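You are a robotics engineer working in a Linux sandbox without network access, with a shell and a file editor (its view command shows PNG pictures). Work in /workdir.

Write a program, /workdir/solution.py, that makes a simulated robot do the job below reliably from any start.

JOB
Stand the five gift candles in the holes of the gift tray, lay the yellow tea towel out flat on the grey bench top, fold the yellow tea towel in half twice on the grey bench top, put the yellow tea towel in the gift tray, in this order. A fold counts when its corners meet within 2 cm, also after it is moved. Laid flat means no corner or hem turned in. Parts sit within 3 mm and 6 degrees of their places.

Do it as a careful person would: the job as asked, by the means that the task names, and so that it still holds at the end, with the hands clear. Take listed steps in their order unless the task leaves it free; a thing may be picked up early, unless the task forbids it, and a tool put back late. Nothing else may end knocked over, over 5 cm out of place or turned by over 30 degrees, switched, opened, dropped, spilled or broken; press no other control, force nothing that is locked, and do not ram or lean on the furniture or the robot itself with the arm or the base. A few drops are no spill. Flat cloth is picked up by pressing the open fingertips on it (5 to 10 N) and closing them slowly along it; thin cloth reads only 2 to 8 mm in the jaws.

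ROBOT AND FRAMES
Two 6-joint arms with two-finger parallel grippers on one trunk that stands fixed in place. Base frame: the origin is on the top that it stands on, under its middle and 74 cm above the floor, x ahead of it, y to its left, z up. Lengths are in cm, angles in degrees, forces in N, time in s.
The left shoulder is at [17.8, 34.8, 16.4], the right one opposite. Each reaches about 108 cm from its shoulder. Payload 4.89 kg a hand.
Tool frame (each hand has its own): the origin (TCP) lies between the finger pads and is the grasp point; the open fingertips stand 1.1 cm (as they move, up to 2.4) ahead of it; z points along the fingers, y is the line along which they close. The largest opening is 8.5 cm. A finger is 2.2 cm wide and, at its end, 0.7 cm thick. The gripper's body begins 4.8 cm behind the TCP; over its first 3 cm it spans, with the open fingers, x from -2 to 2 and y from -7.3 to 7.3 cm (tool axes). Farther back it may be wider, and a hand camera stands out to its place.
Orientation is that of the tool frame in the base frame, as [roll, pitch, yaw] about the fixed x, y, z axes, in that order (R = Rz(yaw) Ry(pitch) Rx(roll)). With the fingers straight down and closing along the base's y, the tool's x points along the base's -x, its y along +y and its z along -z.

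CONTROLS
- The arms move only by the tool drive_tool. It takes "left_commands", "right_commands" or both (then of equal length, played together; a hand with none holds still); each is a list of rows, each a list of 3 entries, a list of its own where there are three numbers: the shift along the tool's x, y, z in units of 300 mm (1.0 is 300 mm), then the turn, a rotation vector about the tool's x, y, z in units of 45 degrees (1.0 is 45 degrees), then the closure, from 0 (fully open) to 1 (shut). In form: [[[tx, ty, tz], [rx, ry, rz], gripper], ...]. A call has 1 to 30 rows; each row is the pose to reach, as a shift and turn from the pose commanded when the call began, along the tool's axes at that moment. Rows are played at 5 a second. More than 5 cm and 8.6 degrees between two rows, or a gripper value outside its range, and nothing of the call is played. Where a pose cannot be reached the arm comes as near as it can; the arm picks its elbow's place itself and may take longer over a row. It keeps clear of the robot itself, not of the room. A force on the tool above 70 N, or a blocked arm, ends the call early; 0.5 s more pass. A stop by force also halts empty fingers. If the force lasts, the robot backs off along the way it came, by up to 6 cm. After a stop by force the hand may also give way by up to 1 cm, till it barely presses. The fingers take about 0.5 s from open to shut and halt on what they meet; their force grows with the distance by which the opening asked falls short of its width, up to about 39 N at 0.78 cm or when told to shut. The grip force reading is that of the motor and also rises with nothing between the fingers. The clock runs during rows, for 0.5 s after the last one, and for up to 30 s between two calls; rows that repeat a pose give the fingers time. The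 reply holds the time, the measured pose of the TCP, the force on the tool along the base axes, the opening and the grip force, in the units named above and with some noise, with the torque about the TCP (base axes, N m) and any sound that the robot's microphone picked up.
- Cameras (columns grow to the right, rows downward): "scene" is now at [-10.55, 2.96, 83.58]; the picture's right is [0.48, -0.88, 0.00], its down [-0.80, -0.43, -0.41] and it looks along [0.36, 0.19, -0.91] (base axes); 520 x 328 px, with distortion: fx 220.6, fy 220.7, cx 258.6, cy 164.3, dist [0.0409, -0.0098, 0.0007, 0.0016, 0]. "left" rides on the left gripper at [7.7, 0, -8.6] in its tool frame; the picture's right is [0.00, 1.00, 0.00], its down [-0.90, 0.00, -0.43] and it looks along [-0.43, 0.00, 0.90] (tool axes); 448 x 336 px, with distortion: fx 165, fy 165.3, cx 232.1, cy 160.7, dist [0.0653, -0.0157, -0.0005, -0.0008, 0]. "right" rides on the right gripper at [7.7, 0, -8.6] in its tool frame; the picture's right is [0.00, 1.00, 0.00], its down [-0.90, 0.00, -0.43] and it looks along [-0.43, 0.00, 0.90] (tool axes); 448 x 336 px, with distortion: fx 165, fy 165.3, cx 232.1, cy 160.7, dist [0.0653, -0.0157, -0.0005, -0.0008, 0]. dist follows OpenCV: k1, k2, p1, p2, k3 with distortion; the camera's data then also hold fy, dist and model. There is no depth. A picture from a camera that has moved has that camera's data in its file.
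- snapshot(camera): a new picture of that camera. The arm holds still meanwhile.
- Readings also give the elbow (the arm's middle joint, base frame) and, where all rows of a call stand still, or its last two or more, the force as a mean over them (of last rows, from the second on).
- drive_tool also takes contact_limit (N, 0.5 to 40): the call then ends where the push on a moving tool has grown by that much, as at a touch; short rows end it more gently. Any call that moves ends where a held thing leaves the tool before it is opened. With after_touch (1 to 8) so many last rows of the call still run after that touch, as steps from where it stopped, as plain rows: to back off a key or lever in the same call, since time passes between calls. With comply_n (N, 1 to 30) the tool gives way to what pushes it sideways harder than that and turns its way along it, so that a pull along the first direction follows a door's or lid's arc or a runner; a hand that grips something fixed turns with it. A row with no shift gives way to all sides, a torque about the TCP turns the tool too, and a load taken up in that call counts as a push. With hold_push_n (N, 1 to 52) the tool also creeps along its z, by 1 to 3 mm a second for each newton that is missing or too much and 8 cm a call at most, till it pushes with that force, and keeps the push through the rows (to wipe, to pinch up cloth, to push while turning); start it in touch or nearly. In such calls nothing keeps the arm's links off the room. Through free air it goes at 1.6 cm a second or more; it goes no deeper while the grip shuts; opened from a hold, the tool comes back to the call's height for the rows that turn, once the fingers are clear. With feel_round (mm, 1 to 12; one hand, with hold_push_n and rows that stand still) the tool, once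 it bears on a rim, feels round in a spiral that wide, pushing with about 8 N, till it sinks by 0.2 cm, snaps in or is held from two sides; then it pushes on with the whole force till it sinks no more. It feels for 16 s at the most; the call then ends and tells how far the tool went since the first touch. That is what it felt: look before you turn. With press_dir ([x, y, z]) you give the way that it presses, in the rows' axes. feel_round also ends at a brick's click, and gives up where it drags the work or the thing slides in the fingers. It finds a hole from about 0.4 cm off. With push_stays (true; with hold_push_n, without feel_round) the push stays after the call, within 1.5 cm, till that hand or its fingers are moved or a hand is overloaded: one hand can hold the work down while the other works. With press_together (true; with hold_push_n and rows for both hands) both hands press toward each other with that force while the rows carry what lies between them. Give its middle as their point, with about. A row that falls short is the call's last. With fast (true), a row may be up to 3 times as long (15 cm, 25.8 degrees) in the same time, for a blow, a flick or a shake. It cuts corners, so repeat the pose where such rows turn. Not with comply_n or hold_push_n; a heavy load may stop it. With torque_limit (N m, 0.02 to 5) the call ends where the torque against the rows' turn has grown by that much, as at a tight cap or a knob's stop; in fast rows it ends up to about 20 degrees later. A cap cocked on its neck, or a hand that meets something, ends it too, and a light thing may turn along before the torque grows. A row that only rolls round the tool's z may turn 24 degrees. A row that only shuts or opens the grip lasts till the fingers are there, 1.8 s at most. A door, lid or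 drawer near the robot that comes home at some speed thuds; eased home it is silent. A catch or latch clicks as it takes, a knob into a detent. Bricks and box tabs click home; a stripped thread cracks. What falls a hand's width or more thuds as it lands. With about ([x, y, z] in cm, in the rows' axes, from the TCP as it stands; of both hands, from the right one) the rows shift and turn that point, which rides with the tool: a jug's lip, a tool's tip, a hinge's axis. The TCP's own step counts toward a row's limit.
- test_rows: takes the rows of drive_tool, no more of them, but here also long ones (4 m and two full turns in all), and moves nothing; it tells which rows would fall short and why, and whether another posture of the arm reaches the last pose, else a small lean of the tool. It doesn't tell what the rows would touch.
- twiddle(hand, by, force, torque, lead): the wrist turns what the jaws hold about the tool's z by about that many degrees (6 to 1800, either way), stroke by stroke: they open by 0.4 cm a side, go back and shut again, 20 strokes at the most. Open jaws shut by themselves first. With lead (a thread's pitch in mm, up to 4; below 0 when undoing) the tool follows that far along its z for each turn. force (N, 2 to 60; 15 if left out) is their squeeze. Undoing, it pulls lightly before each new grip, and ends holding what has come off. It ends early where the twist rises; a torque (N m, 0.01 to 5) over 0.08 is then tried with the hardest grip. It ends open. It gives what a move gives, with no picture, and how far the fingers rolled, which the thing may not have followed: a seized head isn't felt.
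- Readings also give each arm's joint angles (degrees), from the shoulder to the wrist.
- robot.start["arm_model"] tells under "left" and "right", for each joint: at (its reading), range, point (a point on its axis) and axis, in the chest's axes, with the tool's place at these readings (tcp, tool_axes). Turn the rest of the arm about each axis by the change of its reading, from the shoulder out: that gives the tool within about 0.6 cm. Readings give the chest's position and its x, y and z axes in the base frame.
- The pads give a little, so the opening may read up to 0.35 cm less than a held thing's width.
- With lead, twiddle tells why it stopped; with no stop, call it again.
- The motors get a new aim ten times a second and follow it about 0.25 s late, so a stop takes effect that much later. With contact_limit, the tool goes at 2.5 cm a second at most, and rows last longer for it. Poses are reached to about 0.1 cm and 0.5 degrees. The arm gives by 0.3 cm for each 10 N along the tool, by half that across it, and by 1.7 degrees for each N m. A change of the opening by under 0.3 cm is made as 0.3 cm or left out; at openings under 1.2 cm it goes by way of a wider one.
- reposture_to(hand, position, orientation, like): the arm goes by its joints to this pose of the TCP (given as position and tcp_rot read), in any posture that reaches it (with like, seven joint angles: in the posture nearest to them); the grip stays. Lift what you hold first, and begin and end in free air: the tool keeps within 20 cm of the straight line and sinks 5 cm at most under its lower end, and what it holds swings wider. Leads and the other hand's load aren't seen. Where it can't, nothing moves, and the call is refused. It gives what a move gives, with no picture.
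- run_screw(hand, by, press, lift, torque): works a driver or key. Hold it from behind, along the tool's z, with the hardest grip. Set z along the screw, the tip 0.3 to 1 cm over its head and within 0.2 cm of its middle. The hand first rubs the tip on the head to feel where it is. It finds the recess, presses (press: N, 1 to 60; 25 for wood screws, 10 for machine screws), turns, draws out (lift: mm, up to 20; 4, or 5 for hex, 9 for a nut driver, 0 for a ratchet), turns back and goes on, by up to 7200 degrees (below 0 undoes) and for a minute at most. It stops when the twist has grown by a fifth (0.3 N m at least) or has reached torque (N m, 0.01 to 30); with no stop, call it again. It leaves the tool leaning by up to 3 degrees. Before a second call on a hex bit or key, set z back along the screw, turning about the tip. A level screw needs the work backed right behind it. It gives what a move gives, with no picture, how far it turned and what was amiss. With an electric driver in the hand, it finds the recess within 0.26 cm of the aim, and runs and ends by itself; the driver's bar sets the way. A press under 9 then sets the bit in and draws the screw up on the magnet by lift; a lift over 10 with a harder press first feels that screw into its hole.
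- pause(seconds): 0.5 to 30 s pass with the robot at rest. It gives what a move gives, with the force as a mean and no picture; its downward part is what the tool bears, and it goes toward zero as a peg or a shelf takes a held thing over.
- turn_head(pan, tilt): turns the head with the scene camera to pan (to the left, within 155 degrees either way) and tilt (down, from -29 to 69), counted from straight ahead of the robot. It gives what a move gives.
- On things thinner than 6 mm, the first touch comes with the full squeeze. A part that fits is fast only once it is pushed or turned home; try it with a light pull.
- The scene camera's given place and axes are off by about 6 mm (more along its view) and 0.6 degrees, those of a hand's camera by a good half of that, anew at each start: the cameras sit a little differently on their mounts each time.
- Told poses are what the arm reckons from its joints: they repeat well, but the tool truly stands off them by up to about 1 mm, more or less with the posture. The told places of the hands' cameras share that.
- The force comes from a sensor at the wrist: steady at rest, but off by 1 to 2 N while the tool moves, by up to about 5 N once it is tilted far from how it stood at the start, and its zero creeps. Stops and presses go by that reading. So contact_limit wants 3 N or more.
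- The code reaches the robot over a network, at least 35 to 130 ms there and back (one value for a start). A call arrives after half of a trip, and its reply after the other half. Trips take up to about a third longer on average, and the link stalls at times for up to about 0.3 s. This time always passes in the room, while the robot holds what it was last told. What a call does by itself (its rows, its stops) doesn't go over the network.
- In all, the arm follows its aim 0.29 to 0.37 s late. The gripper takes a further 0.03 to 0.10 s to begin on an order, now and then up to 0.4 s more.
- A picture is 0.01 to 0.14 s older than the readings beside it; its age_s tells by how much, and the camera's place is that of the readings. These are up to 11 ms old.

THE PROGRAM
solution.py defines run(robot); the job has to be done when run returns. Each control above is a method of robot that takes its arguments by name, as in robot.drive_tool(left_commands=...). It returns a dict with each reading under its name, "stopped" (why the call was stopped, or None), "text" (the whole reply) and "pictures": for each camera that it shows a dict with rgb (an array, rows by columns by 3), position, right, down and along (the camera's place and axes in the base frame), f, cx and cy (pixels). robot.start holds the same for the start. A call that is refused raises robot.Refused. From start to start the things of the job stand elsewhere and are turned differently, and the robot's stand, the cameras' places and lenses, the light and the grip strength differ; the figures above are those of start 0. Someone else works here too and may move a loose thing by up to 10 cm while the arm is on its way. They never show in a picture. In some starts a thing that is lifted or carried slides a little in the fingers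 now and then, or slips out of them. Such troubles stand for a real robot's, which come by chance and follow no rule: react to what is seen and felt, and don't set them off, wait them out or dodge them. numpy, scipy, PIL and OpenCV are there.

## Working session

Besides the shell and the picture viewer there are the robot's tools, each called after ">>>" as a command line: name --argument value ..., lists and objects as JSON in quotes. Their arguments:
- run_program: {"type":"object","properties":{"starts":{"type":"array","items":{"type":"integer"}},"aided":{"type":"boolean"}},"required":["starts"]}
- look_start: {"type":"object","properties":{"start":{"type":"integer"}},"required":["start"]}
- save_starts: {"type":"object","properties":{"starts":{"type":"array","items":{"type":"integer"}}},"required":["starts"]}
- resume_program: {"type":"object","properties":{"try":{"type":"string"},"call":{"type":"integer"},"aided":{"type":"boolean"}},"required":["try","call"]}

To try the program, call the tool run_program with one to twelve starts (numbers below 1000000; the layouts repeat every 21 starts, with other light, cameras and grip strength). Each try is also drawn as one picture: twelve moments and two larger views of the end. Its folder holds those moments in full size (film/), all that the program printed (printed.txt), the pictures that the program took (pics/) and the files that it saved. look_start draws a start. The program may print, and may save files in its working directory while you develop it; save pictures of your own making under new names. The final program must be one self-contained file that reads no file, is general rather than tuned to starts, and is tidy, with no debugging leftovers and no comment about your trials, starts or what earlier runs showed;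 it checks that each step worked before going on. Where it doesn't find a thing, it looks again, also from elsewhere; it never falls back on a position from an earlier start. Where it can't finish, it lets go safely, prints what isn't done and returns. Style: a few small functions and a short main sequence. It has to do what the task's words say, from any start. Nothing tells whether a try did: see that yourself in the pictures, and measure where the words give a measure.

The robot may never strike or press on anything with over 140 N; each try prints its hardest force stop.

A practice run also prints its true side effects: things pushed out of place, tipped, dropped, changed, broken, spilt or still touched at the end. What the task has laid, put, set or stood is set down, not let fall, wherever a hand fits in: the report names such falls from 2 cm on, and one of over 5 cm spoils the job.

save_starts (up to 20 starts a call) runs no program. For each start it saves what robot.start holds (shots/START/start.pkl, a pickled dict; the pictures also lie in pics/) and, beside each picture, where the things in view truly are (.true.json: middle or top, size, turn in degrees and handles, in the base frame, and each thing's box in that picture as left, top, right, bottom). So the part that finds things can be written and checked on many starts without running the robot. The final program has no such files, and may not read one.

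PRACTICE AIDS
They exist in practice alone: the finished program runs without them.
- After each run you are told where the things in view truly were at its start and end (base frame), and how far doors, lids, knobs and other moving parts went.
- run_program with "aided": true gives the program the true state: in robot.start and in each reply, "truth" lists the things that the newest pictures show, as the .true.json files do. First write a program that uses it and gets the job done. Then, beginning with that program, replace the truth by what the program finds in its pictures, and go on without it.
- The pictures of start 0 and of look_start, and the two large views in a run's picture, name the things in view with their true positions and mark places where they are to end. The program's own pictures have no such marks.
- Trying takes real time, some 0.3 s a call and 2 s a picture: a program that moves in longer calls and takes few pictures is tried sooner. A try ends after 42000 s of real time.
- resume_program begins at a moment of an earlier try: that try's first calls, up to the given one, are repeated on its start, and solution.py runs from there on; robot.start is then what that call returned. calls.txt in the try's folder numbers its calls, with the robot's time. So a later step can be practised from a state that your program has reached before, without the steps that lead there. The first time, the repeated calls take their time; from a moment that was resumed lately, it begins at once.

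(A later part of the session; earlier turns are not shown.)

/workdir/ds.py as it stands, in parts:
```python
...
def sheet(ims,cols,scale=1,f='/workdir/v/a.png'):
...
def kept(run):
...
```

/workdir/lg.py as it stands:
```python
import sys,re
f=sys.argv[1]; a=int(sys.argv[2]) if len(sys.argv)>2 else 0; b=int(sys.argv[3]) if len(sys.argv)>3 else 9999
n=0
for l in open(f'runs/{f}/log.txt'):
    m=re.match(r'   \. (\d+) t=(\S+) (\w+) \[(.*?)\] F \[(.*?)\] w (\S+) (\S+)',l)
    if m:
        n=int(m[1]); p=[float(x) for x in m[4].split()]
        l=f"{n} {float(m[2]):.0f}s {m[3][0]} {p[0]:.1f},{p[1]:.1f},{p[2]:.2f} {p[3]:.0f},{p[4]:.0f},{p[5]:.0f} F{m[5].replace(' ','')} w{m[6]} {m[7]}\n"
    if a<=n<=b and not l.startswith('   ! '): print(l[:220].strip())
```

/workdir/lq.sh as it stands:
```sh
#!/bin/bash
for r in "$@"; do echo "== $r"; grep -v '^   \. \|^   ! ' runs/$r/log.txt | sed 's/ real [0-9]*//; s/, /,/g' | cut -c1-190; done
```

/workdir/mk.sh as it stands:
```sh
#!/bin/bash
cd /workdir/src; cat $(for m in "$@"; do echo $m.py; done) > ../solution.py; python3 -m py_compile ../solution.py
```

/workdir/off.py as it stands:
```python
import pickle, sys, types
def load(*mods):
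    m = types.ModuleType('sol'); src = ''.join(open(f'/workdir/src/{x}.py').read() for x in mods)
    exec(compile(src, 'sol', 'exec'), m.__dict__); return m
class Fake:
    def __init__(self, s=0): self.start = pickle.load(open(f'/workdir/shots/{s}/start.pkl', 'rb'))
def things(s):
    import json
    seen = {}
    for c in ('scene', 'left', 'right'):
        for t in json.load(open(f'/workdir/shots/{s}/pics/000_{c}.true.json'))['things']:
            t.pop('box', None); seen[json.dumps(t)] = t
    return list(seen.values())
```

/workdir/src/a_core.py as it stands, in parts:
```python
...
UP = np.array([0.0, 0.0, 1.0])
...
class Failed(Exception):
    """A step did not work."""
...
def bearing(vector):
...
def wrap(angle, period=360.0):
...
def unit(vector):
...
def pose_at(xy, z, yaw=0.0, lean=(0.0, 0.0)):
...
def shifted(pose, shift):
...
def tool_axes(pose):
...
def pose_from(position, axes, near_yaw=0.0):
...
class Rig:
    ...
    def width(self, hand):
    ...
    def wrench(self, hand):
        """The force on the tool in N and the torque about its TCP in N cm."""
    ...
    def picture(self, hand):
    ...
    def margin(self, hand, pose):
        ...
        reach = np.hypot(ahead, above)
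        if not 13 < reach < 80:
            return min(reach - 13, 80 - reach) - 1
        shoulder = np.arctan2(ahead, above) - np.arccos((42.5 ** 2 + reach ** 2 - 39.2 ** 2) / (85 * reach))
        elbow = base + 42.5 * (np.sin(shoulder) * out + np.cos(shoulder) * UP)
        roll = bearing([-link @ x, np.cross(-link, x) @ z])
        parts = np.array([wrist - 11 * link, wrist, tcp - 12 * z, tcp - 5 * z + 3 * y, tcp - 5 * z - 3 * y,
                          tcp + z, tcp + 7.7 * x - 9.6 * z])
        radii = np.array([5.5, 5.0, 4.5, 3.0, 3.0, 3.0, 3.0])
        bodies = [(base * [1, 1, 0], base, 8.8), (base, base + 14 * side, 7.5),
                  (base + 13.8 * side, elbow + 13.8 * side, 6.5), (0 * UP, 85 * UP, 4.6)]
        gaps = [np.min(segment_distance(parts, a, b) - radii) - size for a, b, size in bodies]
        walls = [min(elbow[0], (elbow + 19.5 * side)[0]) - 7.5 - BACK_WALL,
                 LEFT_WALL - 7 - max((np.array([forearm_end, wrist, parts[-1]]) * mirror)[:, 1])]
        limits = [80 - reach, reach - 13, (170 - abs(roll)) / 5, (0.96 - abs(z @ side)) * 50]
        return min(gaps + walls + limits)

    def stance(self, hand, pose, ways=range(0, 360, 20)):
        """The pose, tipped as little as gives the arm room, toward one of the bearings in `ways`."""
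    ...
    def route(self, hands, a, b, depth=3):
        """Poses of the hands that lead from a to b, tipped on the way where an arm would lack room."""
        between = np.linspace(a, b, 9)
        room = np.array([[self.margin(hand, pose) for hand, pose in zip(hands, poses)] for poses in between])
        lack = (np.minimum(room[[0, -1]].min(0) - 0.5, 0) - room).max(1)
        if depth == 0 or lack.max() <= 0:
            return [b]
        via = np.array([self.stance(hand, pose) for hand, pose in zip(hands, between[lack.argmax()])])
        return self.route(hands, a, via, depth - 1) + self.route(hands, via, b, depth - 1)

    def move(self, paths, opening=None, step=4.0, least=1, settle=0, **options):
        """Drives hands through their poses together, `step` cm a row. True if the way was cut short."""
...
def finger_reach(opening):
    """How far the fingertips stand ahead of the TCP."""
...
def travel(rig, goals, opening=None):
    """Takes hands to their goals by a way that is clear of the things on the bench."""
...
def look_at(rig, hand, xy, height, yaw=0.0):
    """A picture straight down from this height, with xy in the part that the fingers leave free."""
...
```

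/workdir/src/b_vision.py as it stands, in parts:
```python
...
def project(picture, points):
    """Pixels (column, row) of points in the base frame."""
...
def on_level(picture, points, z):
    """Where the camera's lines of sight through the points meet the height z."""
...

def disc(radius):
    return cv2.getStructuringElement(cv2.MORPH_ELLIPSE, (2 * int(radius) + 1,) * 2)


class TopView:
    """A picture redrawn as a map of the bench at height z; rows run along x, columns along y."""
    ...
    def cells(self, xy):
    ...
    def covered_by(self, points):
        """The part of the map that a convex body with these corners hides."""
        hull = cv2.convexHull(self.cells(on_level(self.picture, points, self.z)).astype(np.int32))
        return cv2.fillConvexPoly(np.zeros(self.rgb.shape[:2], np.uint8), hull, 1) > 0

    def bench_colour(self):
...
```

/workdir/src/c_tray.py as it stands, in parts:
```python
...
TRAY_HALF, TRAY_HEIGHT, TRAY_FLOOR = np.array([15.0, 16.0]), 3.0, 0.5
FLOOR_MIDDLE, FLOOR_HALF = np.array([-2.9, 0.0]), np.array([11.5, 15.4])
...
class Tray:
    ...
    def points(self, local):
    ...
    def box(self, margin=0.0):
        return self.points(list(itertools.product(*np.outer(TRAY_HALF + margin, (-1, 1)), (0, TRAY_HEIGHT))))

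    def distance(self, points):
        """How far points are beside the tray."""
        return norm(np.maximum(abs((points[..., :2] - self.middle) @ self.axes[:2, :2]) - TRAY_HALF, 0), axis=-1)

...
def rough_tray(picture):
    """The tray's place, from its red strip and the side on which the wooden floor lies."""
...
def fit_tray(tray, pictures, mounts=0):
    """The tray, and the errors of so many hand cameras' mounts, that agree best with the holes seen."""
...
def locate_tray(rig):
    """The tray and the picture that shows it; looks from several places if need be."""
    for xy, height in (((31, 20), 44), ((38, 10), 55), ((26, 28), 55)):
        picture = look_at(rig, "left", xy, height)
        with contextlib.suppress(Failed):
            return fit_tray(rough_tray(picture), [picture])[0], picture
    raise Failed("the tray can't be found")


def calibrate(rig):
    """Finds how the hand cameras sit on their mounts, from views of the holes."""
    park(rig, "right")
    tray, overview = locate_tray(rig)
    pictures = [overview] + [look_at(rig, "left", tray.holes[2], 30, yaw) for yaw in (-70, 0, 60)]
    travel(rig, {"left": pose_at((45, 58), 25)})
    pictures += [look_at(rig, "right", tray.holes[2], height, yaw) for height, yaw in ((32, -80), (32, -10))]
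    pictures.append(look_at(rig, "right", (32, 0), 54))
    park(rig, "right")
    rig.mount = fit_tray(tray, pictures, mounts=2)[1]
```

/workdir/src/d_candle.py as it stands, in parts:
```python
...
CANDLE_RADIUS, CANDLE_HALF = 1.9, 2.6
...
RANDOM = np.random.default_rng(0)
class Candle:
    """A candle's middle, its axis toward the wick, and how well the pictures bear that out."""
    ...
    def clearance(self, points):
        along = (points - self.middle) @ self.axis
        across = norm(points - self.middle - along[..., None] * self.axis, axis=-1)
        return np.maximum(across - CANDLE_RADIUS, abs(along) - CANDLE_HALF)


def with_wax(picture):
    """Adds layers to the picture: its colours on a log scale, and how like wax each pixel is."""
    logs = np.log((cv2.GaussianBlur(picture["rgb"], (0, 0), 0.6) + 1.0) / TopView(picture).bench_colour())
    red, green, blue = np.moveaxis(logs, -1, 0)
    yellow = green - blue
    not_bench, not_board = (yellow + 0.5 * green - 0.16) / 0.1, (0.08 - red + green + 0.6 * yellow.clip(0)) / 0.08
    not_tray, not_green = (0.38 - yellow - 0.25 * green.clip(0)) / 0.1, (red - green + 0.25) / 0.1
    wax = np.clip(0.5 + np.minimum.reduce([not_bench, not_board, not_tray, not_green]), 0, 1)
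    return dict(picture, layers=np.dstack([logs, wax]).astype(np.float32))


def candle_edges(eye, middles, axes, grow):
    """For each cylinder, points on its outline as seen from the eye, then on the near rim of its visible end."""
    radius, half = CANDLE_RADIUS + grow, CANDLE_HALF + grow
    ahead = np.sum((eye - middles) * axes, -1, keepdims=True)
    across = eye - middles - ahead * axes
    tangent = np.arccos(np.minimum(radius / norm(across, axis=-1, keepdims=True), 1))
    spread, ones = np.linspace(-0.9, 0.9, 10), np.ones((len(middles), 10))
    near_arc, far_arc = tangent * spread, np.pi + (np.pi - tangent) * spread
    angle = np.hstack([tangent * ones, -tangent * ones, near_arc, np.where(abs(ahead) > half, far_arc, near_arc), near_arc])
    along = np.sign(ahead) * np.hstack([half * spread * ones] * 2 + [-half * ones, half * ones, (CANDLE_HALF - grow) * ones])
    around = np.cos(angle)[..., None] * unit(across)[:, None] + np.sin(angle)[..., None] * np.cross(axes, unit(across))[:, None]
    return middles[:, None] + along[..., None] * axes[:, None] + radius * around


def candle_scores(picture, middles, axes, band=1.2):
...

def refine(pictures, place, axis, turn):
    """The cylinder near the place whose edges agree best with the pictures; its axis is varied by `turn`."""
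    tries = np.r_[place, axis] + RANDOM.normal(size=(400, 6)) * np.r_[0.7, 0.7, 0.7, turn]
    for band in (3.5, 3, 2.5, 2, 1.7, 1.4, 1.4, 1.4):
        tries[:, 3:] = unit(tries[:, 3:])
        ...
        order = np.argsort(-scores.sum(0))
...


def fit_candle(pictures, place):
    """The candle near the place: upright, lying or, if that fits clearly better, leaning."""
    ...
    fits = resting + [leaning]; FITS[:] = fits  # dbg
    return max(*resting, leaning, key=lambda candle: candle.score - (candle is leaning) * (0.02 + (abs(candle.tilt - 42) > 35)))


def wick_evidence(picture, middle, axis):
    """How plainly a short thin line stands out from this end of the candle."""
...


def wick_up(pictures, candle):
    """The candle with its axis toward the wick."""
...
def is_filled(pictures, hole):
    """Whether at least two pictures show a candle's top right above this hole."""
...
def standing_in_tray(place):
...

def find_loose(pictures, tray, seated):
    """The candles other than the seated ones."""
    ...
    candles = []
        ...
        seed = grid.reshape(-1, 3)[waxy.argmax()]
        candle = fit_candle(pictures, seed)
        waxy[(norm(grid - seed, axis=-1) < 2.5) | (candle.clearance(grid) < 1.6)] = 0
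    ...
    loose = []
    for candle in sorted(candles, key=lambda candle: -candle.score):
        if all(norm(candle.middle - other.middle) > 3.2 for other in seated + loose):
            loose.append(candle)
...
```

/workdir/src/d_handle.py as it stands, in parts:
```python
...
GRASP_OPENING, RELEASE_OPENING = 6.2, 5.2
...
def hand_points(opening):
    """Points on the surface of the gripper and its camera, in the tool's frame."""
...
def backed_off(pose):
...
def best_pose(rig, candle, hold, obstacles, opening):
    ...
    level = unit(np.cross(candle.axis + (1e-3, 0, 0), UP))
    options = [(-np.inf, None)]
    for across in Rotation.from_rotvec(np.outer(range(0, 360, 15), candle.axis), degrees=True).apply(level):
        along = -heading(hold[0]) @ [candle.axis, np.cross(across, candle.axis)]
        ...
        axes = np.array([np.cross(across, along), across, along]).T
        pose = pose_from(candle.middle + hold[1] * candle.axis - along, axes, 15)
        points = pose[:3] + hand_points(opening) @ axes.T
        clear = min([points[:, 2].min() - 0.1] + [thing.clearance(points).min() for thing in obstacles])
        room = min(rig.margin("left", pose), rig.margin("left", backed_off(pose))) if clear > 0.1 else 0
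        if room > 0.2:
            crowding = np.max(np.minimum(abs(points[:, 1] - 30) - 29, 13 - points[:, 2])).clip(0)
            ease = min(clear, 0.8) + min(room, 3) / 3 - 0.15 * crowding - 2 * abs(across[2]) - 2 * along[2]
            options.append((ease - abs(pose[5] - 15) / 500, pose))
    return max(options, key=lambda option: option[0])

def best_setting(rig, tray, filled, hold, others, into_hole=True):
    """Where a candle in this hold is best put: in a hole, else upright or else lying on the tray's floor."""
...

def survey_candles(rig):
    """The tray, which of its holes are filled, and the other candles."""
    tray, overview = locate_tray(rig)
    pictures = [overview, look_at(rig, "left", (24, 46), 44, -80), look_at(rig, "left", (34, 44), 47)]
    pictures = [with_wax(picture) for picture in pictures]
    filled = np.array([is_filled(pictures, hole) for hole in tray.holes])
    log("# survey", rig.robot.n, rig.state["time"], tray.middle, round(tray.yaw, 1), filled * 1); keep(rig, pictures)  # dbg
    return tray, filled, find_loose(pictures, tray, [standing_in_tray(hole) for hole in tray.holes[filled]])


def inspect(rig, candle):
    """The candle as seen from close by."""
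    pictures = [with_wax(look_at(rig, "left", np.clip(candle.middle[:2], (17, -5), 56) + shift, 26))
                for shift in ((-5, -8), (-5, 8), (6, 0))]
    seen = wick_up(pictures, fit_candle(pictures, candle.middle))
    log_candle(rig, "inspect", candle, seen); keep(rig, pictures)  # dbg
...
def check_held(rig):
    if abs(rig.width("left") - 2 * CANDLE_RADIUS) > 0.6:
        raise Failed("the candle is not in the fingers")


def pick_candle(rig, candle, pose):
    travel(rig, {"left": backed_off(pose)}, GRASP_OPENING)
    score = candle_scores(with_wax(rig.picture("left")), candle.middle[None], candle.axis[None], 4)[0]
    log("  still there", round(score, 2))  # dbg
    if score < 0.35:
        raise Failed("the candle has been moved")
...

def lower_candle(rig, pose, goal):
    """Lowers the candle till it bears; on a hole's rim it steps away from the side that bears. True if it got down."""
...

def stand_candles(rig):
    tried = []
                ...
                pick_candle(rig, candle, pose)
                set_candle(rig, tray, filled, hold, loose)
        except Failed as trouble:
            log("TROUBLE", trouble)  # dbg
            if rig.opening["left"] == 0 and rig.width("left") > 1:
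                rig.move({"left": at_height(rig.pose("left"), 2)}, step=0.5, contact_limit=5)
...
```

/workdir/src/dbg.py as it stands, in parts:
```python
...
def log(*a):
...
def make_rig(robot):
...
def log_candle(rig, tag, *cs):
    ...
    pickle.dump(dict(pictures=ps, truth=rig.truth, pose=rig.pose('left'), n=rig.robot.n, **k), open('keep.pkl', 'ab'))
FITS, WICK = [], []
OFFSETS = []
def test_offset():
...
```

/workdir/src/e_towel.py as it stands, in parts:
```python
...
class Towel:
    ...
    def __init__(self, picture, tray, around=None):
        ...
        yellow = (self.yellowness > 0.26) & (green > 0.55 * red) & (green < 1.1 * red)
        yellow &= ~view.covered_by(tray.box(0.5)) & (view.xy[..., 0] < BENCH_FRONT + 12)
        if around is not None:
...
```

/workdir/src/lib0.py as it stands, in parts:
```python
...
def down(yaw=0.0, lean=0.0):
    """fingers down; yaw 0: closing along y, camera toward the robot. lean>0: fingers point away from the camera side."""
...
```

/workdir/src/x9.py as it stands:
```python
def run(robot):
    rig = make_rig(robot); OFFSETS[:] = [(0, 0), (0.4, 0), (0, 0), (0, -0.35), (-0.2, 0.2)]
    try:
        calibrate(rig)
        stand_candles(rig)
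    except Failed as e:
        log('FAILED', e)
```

View /workdir/runs/028_start24/film.png

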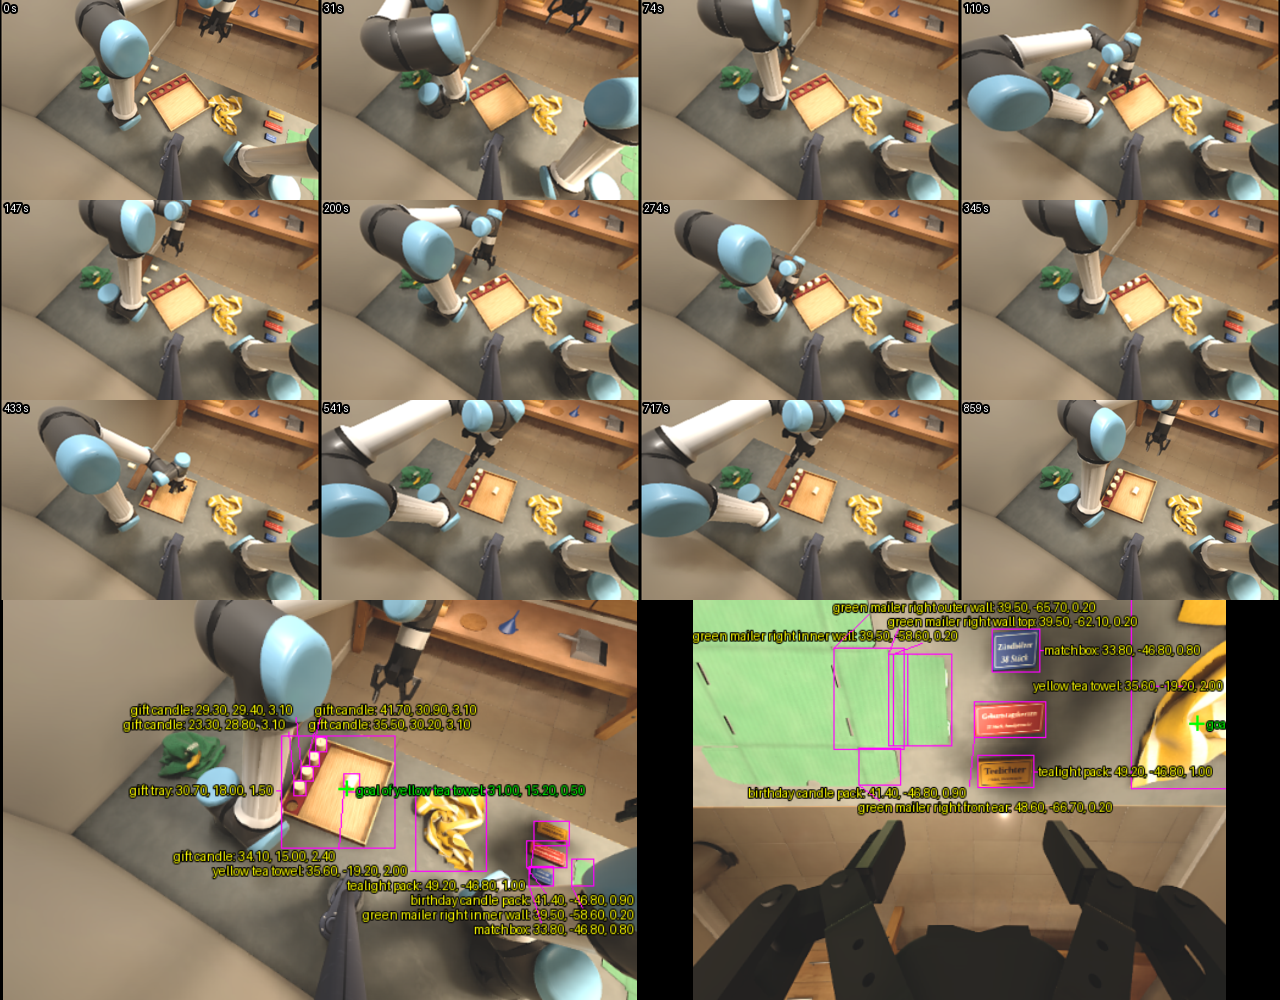

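```bash
cd /workdir && python3 lg.py 028_start27 131 146 | cut -c1-130 | grep -v "^above"; python3 lg.py 028_start27 177 181 | cut -c1-130; cat > /tmp/s5.py <<'E'
import sys,glob,os; sys.path.insert(0,'/workdir'); os.chdir('/tmp')
from ds import *
import off
m=off.load('a_core','dbg','b_vision','c_tray','d_candle')
ims=[]
for r,n in (('028_start27',229),('028_start31',246),('028_start24',258)):
    k=kept(r)[n]
    for p in k['pictures']: ims.append(p['rgb'][:200,80:380])
    for p in k['pictures']: ims.append(m.with_wax(p)['layers'][:200,80:380,3]*255)
sheet(ims,3,1.5)
E
python3 /tmp/s5.py; ls runs/028_start27/pics | sed -n '40,46p'
```

```text
131 302s l 36.5,26.2,11.68 14,-51,105 F2.2,-0.3,4.3 w3.73 26.3
held 132 [ 0.04 -0.02 -0.02] 0:1 s0.00
133 307s l 36.5,26.2,7.24 14,-51,105 F1.5,-0.6,4.1 w3.73 26.1
134 308s l 36.4,26.0,7.81 14,-52,105 F2.3,0.1,2.8 w3.73 27.0
135 310s l 36.4,26.0,7.45 14,-52,105 F2.0,0.3,4.0 w3.73 26.7
136 315s l 48.8,20.0,33.04 25,-0,-0 F-0.6,1.7,0.6 w3.73 26.5
138 318s l 59.6,10.0,44.04 16,4,0 F-0.6,1.8,0.2 w3.73 26.2
goal [36.26 26.82  3.1 ] [ 13.72 -51.19 105.  ]
140 324s l 36.6,26.1,11.68 14,-51,105 F2.0,-0.6,4.8 w3.73 26.3
held 141 [0.02 0.03 0.01] 0:0 s0.00
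142 328s l 36.5,26.1,7.33 14,-51,105 F1.3,-0.3,3.6 w3.73 26.5
143 329s l 36.4,25.8,7.93 14,-51,105 F1.6,-0.2,2.9 w3.73 26.2
144 330s l 36.4,25.8,7.37 14,-51,105 F1.8,-0.3,2.9 w3.73 26.8
145 332s l 36.5,25.7,7.96 14,-51,105 F1.6,0.0,2.8 w3.73 26.7
146 333s l 36.5,25.7,7.36 14,-51,105 F1.2,0.1,4.5 w3.73 26.8
177 403s l 23.4,53.0,2.65 -2,45,93 F-2.2,1.8,2.1 w3.75 26.2
178 404s l 23.2,55.6,8.91 -2,45,93 F-2.1,1.9,-2.8 w3.75 26.3
goal [36.25 26.94  3.1 ] [  0.  45. -90.]
179 411s l 36.4,27.7,11.96 -0,45,-90 F-2.4,1.6,-1.8 w3.73 25.9
!! the left upper arm leant on something, up to 10 N
held 180 [ 0.11 -0.05  0.09] 0:3 s0.00
181 416s l 36.2,27.6,6.70 0,45,-90 F-1.3,2.0,-2.0 w3.73 25.8
above 1.39 [ 1.1  0.4 -0.2] [ -5.  10. -13.] [76.44 35.32 -0.  ]
056_left.png
059_left.json
059_left.png
062_left.json
062_left.png
064_left.json
064_left.png
```

View /workdir/v/a.png

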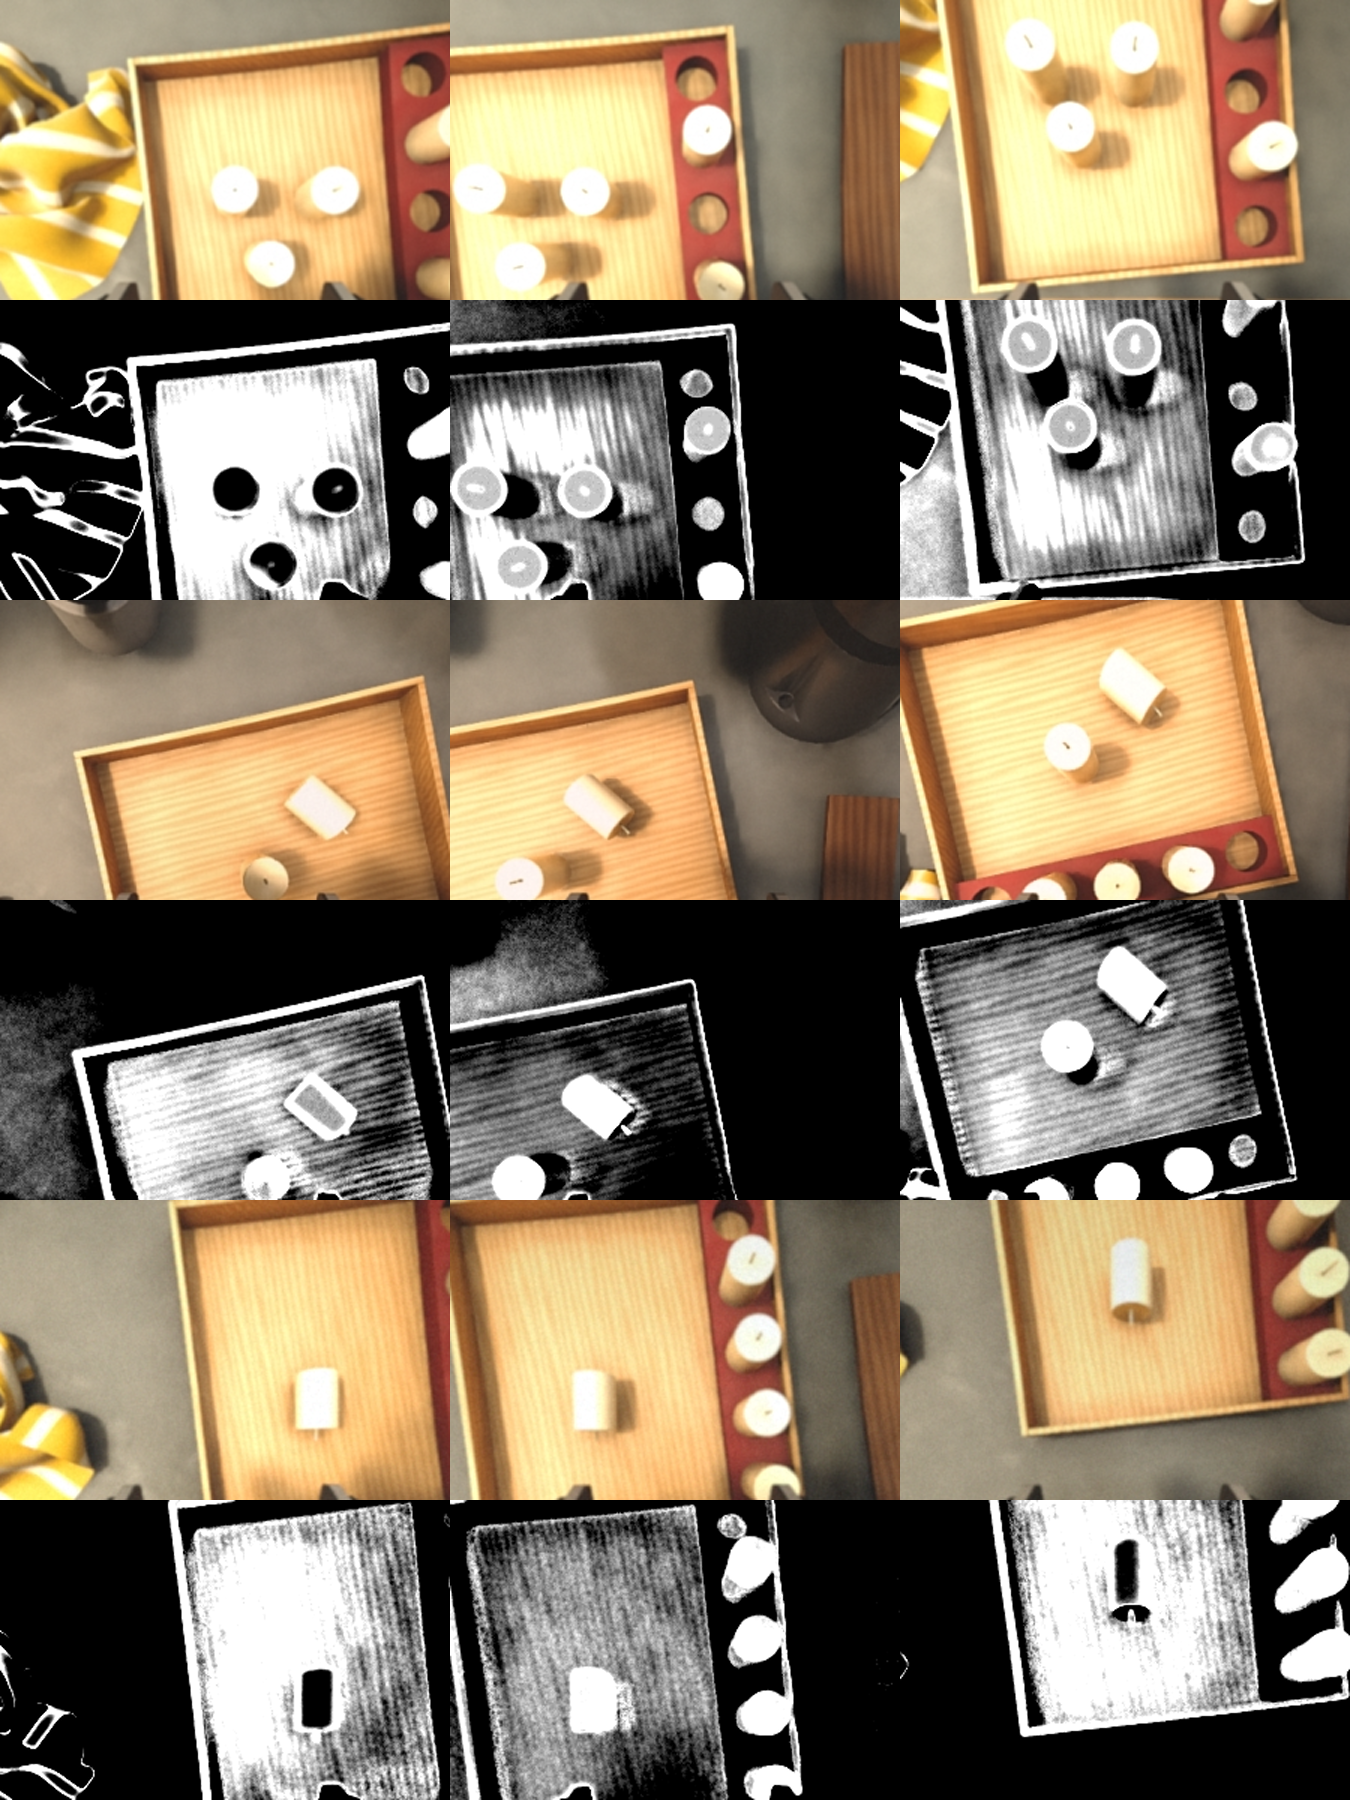

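```bash
cd /workdir && python3 - <<'E'
def sub(p,*pairs):
    s=open(p).read()
    for a,b in zip(pairs[::2],pairs[1::2]):
        assert a in s,(p,a); s=s.replace(a,b)
    open(p,'w').write(s)
def between(p,a,b,new):
    s=open(p).read(); i=s.index(a); j=s.index(b,i) if b else len(s); open(p,'w').write(s[:i]+new+s[j:])
import inspect
open('ed.py','w').write('''def sub(p,*pairs):
    p='/workdir/src/'+p+'.py'; s=open(p).read()
    for a,b in zip(pairs[::2],pairs[1::2]):
        assert a in s,(p,a); s=s.replace(a,b)
    open(p,'w').write(s)
def between(p,a,b,new):
    p='/workdir/src/'+p+'.py'; s=open(p).read(); i=s.index(a); j=s.index(b,i) if b else len(s); open(p,'w').write(s[:i]+new+s[j:])
''')
E
python3 - <<'E'
from ed import *
between('d_candle','def with_wax','def candle_edges','''def with_wax(picture, tray):
    """Adds layers to the picture: its colours on a log scale, and how like wax each pixel is."""
    logs = np.log(cv2.GaussianBlur(picture["rgb"], (0, 0), 0.6) + 1.0)
    red, green, blue = np.moveaxis(logs - np.log(TopView(picture).bench_colour()), -1, 0)
    yellow = green - blue
    not_bench, not_board = (yellow + 0.5 * green - 0.16) / 0.1, (0.08 - red + green + 0.6 * yellow.clip(0)) / 0.08
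    not_yellow, not_green = (0.38 - yellow - 0.25 * green.clip(0)) / 0.1, (logs @ [1, -1, 0] + 0.25) / 0.1
    wax = np.minimum.reduce([not_bench, not_board, not_yellow, not_green])
    in_tray = filled_hull(wax.shape, project(picture, tray.box(-0.6)))
    wood = np.nanmedian(np.where(in_tray & (green > 0), red - blue, np.nan)) if (in_tray & (green > 0)).any() else 0.5
    wax[in_tray] = ((wood - 0.16 - red + blue) / 0.14)[in_tray]
    return dict(picture, layers=np.dstack([logs, np.clip(0.5 + wax, 0, 1)]).astype(np.float32))


''')
sub('d_candle','''np.nanmedian(np.where(in_tray & (green > 0), red - blue, np.nan)) if (in_tray & (green > 0)).any() else 0.5''','''np.median([0.5, *(red - blue)[in_tray & (green > 0)]])''','(0.02 + (abs','(0.08 + (abs')
sub('b_vision','''        hull = cv2.convexHull(self.cells(on_level(self.picture, points, self.z)).astype(np.int32))
        return cv2.fillConvexPoly(np.zeros(self.rgb.shape[:2], np.uint8), hull, 1) > 0
''','''        return filled_hull(self.rgb.shape[:2], self.cells(on_level(self.picture, points, self.z)))
''','''def disc(radius):''','''def filled_hull(shape, pixels):
    return cv2.fillConvexPoly(np.zeros(shape, np.uint8), cv2.convexHull(pixels.round().astype(np.int32)), 1) > 0


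def disc(radius):''')
sub('c_tray','''        return self.points(list(itertools.product(*np.outer(TRAY_HALF + margin, (-1, 1)), (0, TRAY_HEIGHT))))''','''        return self.points(list(itertools.product(*np.outer(TRAY_HALF + margin, np.linspace(-1, 1, 9)), (0, TRAY_HEIGHT))))''')
E
cat > /tmp/s6.py <<'E'
import sys,glob,os; sys.path.insert(0,'/workdir'); os.chdir('/tmp')
from ds import *
from numpy.linalg import norm
import off
np.set_printoptions(precision=2,suppress=True,linewidth=200)
m=off.load('a_core','dbg','b_vision','c_tray','d_candle'); m.log=print
ims=[]
for r,n in (('028_start27',229),('028_start27',243),('028_start31',168),('028_start31',246),('028_start24',258),('028_start24',155),('028_start31',81),('028_start27',29)):
    K=kept(r); tray=m.rough_tray(K[n-6]['pictures'][0]); tray=m.fit_tray(tray,K[n-6]['pictures'][:1])[0]
    ps=[m.with_wax(p,tray) for p in K[n-6]['pictures']]; filled=np.array([m.is_filled(ps,h) for h in tray.holes]); T=[t for t in K[n]['truth'] if t['name']=='gift candle']
    cs=m.find_loose(ps,tray,[m.standing_in_tray(h) for h in tray.holes[filled]])
    cl=[m.with_wax(p,tray) for p in K[n]['pictures']]; c=min(cs,key=lambda c:norm(c.middle[:2]+(14.7,0)-cl[2]['position'][:2])); w=m.wick_up(cl,m.fit_candle(cl,c.middle)); t=min(T,key=lambda t:norm(t['centre']-w.middle))
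    print(r,n,filled*1,c.middle-t['centre'],round(c.tilt),w.middle-t['centre'],round(w.tilt),t['tilt'],np.array([f.score for f in m.FITS]),np.array(m.WICK),w.axis)
    if len(ims)<18:
        for p in cl: ims.append(p['layers'][:200,80:380,3]*255)
sheet(ims,6,0.8)
E
python3 /tmp/s6.py
```

```text
  scores [0.6  0.59 0.53 0.4  0.36 0.36]
028_start27 229 [0 1 0 1 0] [ 0.06 -0.59  1.06] 21 [-0.29 -0.65  0.36] 20 0 [0.39 0.21 0.48] [-0.09  0.15] [0.17 0.29 0.94]
  scores [0.58 0.57 0.52 0.4  0.36]
028_start27 243 [0 1 0 1 0] [ 0.05 -0.54  1.72] 28 [-0.36 -0.43  0.58] 18 0 [0.38 0.23 0.47] [-0.1  0.1] [0.18 0.25 0.95]
  scores [0.85 0.55 0.43 0.41 0.41 0.38 0.36]
028_start31 168 [0 1 1 1 0] [-0.68 -0.49  0.85] 25 [ 0.04 -0.07 -0.01] 0 0 [0.43 0.24 0.48] [-0.1   0.23] [0. 0. 1.]
  scores [0.68 0.54 0.47 0.35 0.35]
028_start31 246 [0 1 1 1 0] [-0.01 -0.46  0.78] 40 [ 0.03  0.05 -0.39] 90 90 [0.27 0.47 0.4 ] [0.   0.87] [ 0.65  0.76 -0.  ]
  scores [0.52]
028_start24 258 [1 1 1 1 0] [-0.14 -0.52  0.82] 20 [-0.08  0.02 -0.12] 90 90 [0.34 0.52 0.52] [0.   0.47] [ 1.    0.04 -0.  ]
  scores [0.88 0.68 0.5 ]
028_start24 155 [0 1 1 1 0] [ 0.2  -0.59  1.08] 45 [-0.56  0.41 -0.11] 90 90 [0.31 0.52 0.46] [0. 0.] [-0.5  -0.87 -0.  ]
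  scores [0.9  0.89 0.89 0.47 0.4 ]
028_start31 81 [0 1 0 1 0] [-0.06 -0.24 -0.01] 53 [ 0.03 -0.04 -0.03] 54 54 [0.4  0.6  0.82] [-0.06  0.26] [-0.01 -0.81  0.59]
  scores [0.89 0.88 0.88 0.84 0.83 0.42 0.37]
028_start27 29 [0 0 0 0 0] [-0.1  -0.01  0.29] 90 [-0.01 -0.13  0.08] 90 90 [0.38 0.82 0.6 ] [0.   0.97] [-0.04 -1.   -0.  ]
```

View /workdir/v/a.png

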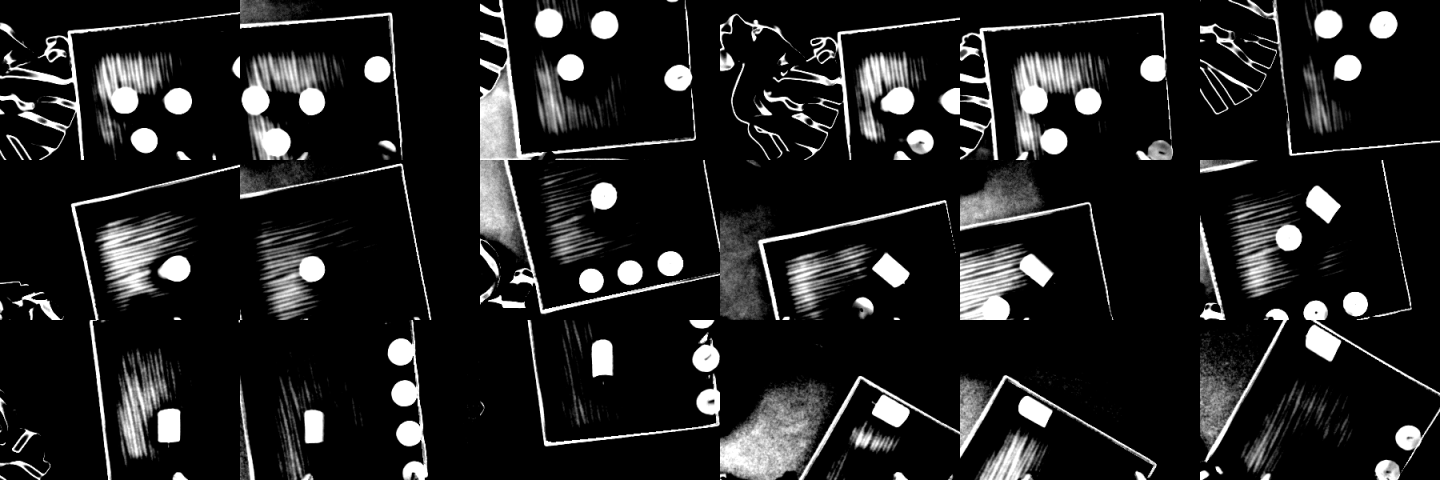

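```bash
cd /workdir && python3 - <<'E'
from ed import *
between('d_candle','def refine','def wick_evidence','''def refine(pictures, place, floor, axis, turn):
    """The cylinder near the place whose edges agree best with the pictures; its axis is varied by `turn`."""
    tries = np.r_[place, axis] + RANDOM.normal(size=(400, 6)) * np.r_[0.7, 0.7, 0.7, turn]
    for band in (3.5, 3, 2.5, 2, 1.7, 1.4, 1.4, 1.4):
        tries[:, 3:] = unit(tries[:, 3:])
        tries[:, 2] = tries[:, 2].clip(floor + CANDLE_HALF * abs(tries[:, 5]) + CANDLE_RADIUS * norm(tries[:, 3:5], axis=1))
        scores = np.mean([candle_scores(picture, tries[:, :3], tries[:, 3:], band) for picture in pictures], axis=0)
        best = tries[np.argsort(-scores)[:16]]
        best[:, 3:] *= np.sign(best[:, 3:] @ best[0, 3:])[:, None]
        tries = best.repeat(9, 0) + RANDOM.multivariate_normal(np.zeros(6), 0.7 * np.cov(best.T), 144)
    return Candle(best[:5, :3].mean(0), unit(best[:5, 3:].mean(0)), scores.max())


def fit_candle(pictures, tray, place):
    """The candle near the place: upright, lying or, if that fits clearly better, leaning."""
    in_tray = tray.distance(place) == 0
    fits = [refine(pictures, place, TRAY_FLOOR * in_tray - 0.1, axis, turn)
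            for axis, turn in ((UP, (0, 0, 0)), (0 * UP, (1, 1, 0)), (UP, (0.8, 0.8, 0)))]
    fits[2].score -= 0.13 if 7 < fits[2].tilt < 80 else 1
    FITS[:] = fits  # dbg
    best = max(fits, key=lambda candle: candle.score)
    return Candle(best.middle, best.axis, best.score * (1.5 if in_tray else 1))    # its sides hardly show against wood


''')
sub('d_candle','fit_candle(pictures, seed)','fit_candle(pictures, tray, seed)','def find_loose(pictures, tray, seated):','def find_loose(pictures, tray, seated, tried):',
'''    for candle in sorted(candles, key=lambda candle: -candle.score):
''','''    for candle in sorted(candles, key=lambda candle: 0.1 * len(candle.tries(tried)) - candle.score):
''','''        return np.maximum(across - CANDLE_RADIUS, abs(along) - CANDLE_HALF)
''','''        return np.maximum(across - CANDLE_RADIUS, abs(along) - CANDLE_HALF)

    def tries(self, tried):
        """The holds of the earlier tries at this place."""
        return [hold for place, hold in tried if norm(place - self.middle) < 2]
''','project(picture, tray.box(-0.6))','project(picture, tray.box(FLOOR_MIDDLE, FLOOR_HALF))')
between('c_tray','    def box','    def distance','''    def box(self, middle=0.0, half=TRAY_HALF):
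        """Points on the tray's bottom and top, or on a part of them."""
        return self.points(list(itertools.product(*np.linspace(middle - half, middle + half, 9).T, (0, TRAY_HEIGHT))))

''')
sub('e_towel','tray.box(0.5)','tray.box(half=TRAY_HALF + 0.5)')
sub('a_core','''        radii = np.array([5.5, 5.0, 4.5, 3.0, 3.0, 3.0, 3.0])''','''        radii = np.array([5.5, 5.0, 4.5, 3.0, 3.0, 3.0 if self.opening[hand] else 3.0 + self.width(hand), 3.0])''','np.linspace(a, b, 9)','np.linspace(a, b, 17)')
sub('d_handle','''        pose = pose_from(candle.middle + hold[1] * candle.axis - along, axes, 15)
        points = pose[:3] + hand_points(opening) @ axes.T
''','''        pose = pose_from(candle.middle + hold[1] * candle.axis - along, axes, easy_yaw)
        points = pose[:3] + hand @ axes.T
''','''    options = [(-np.inf, None)]
    for across''','''    easy_yaw = bearing(candle.middle - rig.base["left"]) + 25
    hand = np.vstack([hand_points(width) for width in np.linspace(2 * CANDLE_RADIUS, opening, 3)])
    options = [(-np.inf, None)]
    for across''','if room > 0.2:','if room > 0.2 and abs(pose[5] - easy_yaw) < 155:','abs(pose[5] - 15) / 500','abs(pose[5] - easy_yaw) / 500',
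'''    pictures = [with_wax(picture) for picture in pictures]
''','''    pictures = [with_wax(picture, tray) for picture in pictures]
''','''    tray, overview = locate_tray(rig)
    pictures''','''    tray, overview = locate_tray(rig)
    pictures''','def survey_candles(rig):','def survey_candles(rig, tried):','survey_candles(rig)\n','survey_candles(rig, tried)\n','for hole in tray.holes[filled]])\n\n\ndef inspect(rig, candle)','for hole in tray.holes[filled]], tried)\n\n\ndef inspect(rig, tray, candle)',
'+ shift, 26))','+ shift, 26), tray)','fit_candle(pictures, candle.middle)','fit_candle(pictures, tray, candle.middle)','inspect(rig, candle)','inspect(rig, tray, candle)','> 0.6:\n        raise Failed("the candle is not in','> 0.3:\n        raise Failed("the candle is not in',
'pick_candle(rig, candle, pose)','pick_candle(rig, tray, candle, pose)','with_wax(rig.picture("left"))','with_wax(rig.picture("left"), tray)','score < 0.35:','score < 0.3 * candle.score:')
sub('c_tray','''            return fit_tray(rough_tray(picture), [picture])[0], picture
''','''            tray = fit_tray(rough_tray(picture), [picture])[0]
            return fit_tray(tray, [picture, look_at(rig, "left", tray.holes[2], 30)])[0], picture
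''','for yaw in (-70, 0, 60)]','for yaw in (0, -70, 60)]')
between('d_handle','def lower_candle','def stand_candles','''def lower_candle(rig, pose):
    """Lowers the candle till it bears, and feels for the hole if that is on its rim. True if it got down."""
    travel(rig, {"left": shifted(pose, 6.5 * UP)})
    check_held(rig)
    rig.picture("left"); log_candle(rig, "held", Candle(GOAL[0].middle + (rig.pose("left") - pose)[:3], GOAL[0].axis)); pose = shifted(pose, test_offset())  # dbg
    if not rig.move({"left": shifted(pose, 2.2 * UP)}, step=0.5, contact_limit=5):
        rig.move({"left": shifted(pose, -1.5 * UP)}, step=0.15, contact_limit=4)
    log("  above", round(rig.pose("left")[2] - pose[2], 2), rig.wrench("left")[0])  # dbg
    if 1.1 < rig.pose("left")[2] - pose[2] < 2.6:
        rig.move({"left": rig.pose("left")}, least=5, hold_push_n=6, feel_round=6, press_dir=(-UP @ tool_axes(pose)).tolist())
        log("  felt", round(rig.pose("left")[2] - pose[2], 2), rig.state["stopped"])  # dbg
    return rig.pose("left")[2] - pose[2] < 1.1


def set_candle(rig, tray, filled, hold, others):
    """Puts the candle in a hole; if it won't go in, also after a new look at the tray, on the tray's floor."""
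    for into_hole in (True, True, False):
        _, pose, goal = best_setting(rig, tray, filled, hold, others, into_hole)
        if pose is not None: GOAL[:] = [goal]; log("  goal", goal.middle, pose[3:])  # dbg
        if pose is not None and lower_candle(rig, pose):
            rig.move({"left": rig.pose("left")}, RELEASE_OPENING, settle=1)
            rig.move({"left": backed_off(rig.pose("left"))}, step=1.5)
            return
        if into_hole:
            tray = locate_tray(rig)[0]
    raise Failed("the candle does not get down")


def roll_clear(rig, tray, candle):
    """Rolls a candle that the fingers can't get round away from the tray's wall."""
    way = 2 * unit(tray.middle - candle.middle[:2]) * (-1 if tray.distance(candle.middle) else 1)
    pose = rig.stance("left", pose_at(candle.middle[:2] - way / 2, candle.middle[2] + 7, wrap(bearing(way), 180)))
    travel(rig, {"left": shifted(pose, -finger_reach(0) * tool_axes(pose)[:2, 2])}, 0)
    rig.move({"left": shifted(rig.pose("left"), -4 * UP)}, step=0.15, contact_limit=3)
    rig.move({"left": shifted(rig.pose("left"), np.r_[2 * way, -0.1])}, step=0.2, settle=3)
    rig.move({"left": shifted(rig.pose("left"), 4 * UP)}, step=0.5)


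''')
sub('d_handle','''                set_candle(rig, tray, filled, hold, loose)
''','''                set_candle(rig, tray, filled, hold, loose)
            elif len(candle.tries(tried)) > 1:
                roll_clear(rig, tray, candle)
''')
sub('dbg','FITS, WICK = [], []','FITS, WICK, GOAL = [], [], []')
open('src/x9.py','w').write('''def run(robot):
    rig = make_rig(robot); OFFSETS[:] = [(0.4, 0), (0, 0), (0, -0.4), (0, 0), (1.5, 1.5), (1.5, 1.5)]
    try:
        calibrate(rig)
        stand_candles(rig)
    except Failed as e:
        log('FAILED', e)
''')
E
sed -i 's/tray.holes\[filled\]\])/tray.holes[filled]],[])/; s/m.fit_candle(cl,c.middle)/m.fit_candle(cl,tray,c.middle)/' /tmp/s6.py; python3 /tmp/s6.py; ./mk.sh a_core dbg b_vision c_tray d_candle d_handle x9
cat > lc.sh <<'E'
#!/bin/bash
./lq.sh "$@" | grep -v "scores\|still there 0.[4-9]" | sed 's/  */ /g; s/\[ /[/g; s/ \]/]/g; s/ s0.00//; s/\(hold ([^)]*)\) \(\[[^]]*\]\).*/\1 \2/; s/inspect \([0-9]*\) \[[^]]*\]/i\1/; s/the left tool went since the first touch://' | awk '/^(#|==)/{printf "\n"} {printf "%s", $0} END{print ""}'
E
chmod +x lc.sh
```

```text
  scores [0.69 0.64 0.63]
028_start27 229 [0 1 0 1 0] [-0.03 -0.52  1.11] 19 [ 0.04 -0.04  0.19] 0 0 [0.38 0.23 0.37] [-0.1   0.13] [0. 0. 1.]
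  scores [0.69 0.68 0.61 0.36]
028_start27 243 [0 1 0 1 0] [ 0.04 -0.84  1.04] 29 [-0.06  0.03  0.17] 0 0 [0.37 0.24 0.34] [-0.1  0.1] [0. 0. 1.]
  scores [0.82 0.62 0.46 0.38]
028_start31 168 [0 1 1 1 0] [-0.38 -0.62  1.11] 26 [-0.02 -0.06  0.02] 0 0 [0.43 0.25 0.37] [-0.1   0.17] [0. 0. 1.]
  scores [0.82 0.6  0.47 0.45]
028_start31 246 [0 1 1 1 0] [ 0.22 -0.27  1.24] 40 [ 0.07 -0.02 -0.09] 90 90 [ 0.27  0.45 -0.63] [0.   0.88] [0.65 0.76 0.  ]
  scores [0.61]
028_start24 258 [1 1 1 1 0] [-0.19 -0.36  0.23] 90 [-0.06  0.   -0.07] 90 90 [0.36 0.53 0.32] [0.   0.46] [ 1.    0.03 -0.  ]
  scores [0.88 0.86 0.42]
028_start24 155 [0 1 1 1 0] [ 0.21 -0.47  1.2 ] 48 [-0.1   0.13  0.18] 90 90 [0.26 0.42 0.34] [0. 0.] [-0.58 -0.82 -0.  ]
  scores [0.9  0.89 0.75 0.47 0.43]
028_start31 81 [0 1 0 1 0] [-0.06 -0.26  0.03] 51 [ 0.04 -0.02 -0.01] 53 54 [0.41 0.59 0.68] [-0.06  0.29] [-0.  -0.8  0.6]
  scores [0.89 0.88 0.88 0.85 0.84]
028_start27 29 [0 0 0 0 0] [-0.07 -0.09  0.24] 90 [-0.01 -0.15  0.07] 90 90 [0.37 0.82 0.44] [0.   0.99] [-0.04 -1.    0.  ]
```

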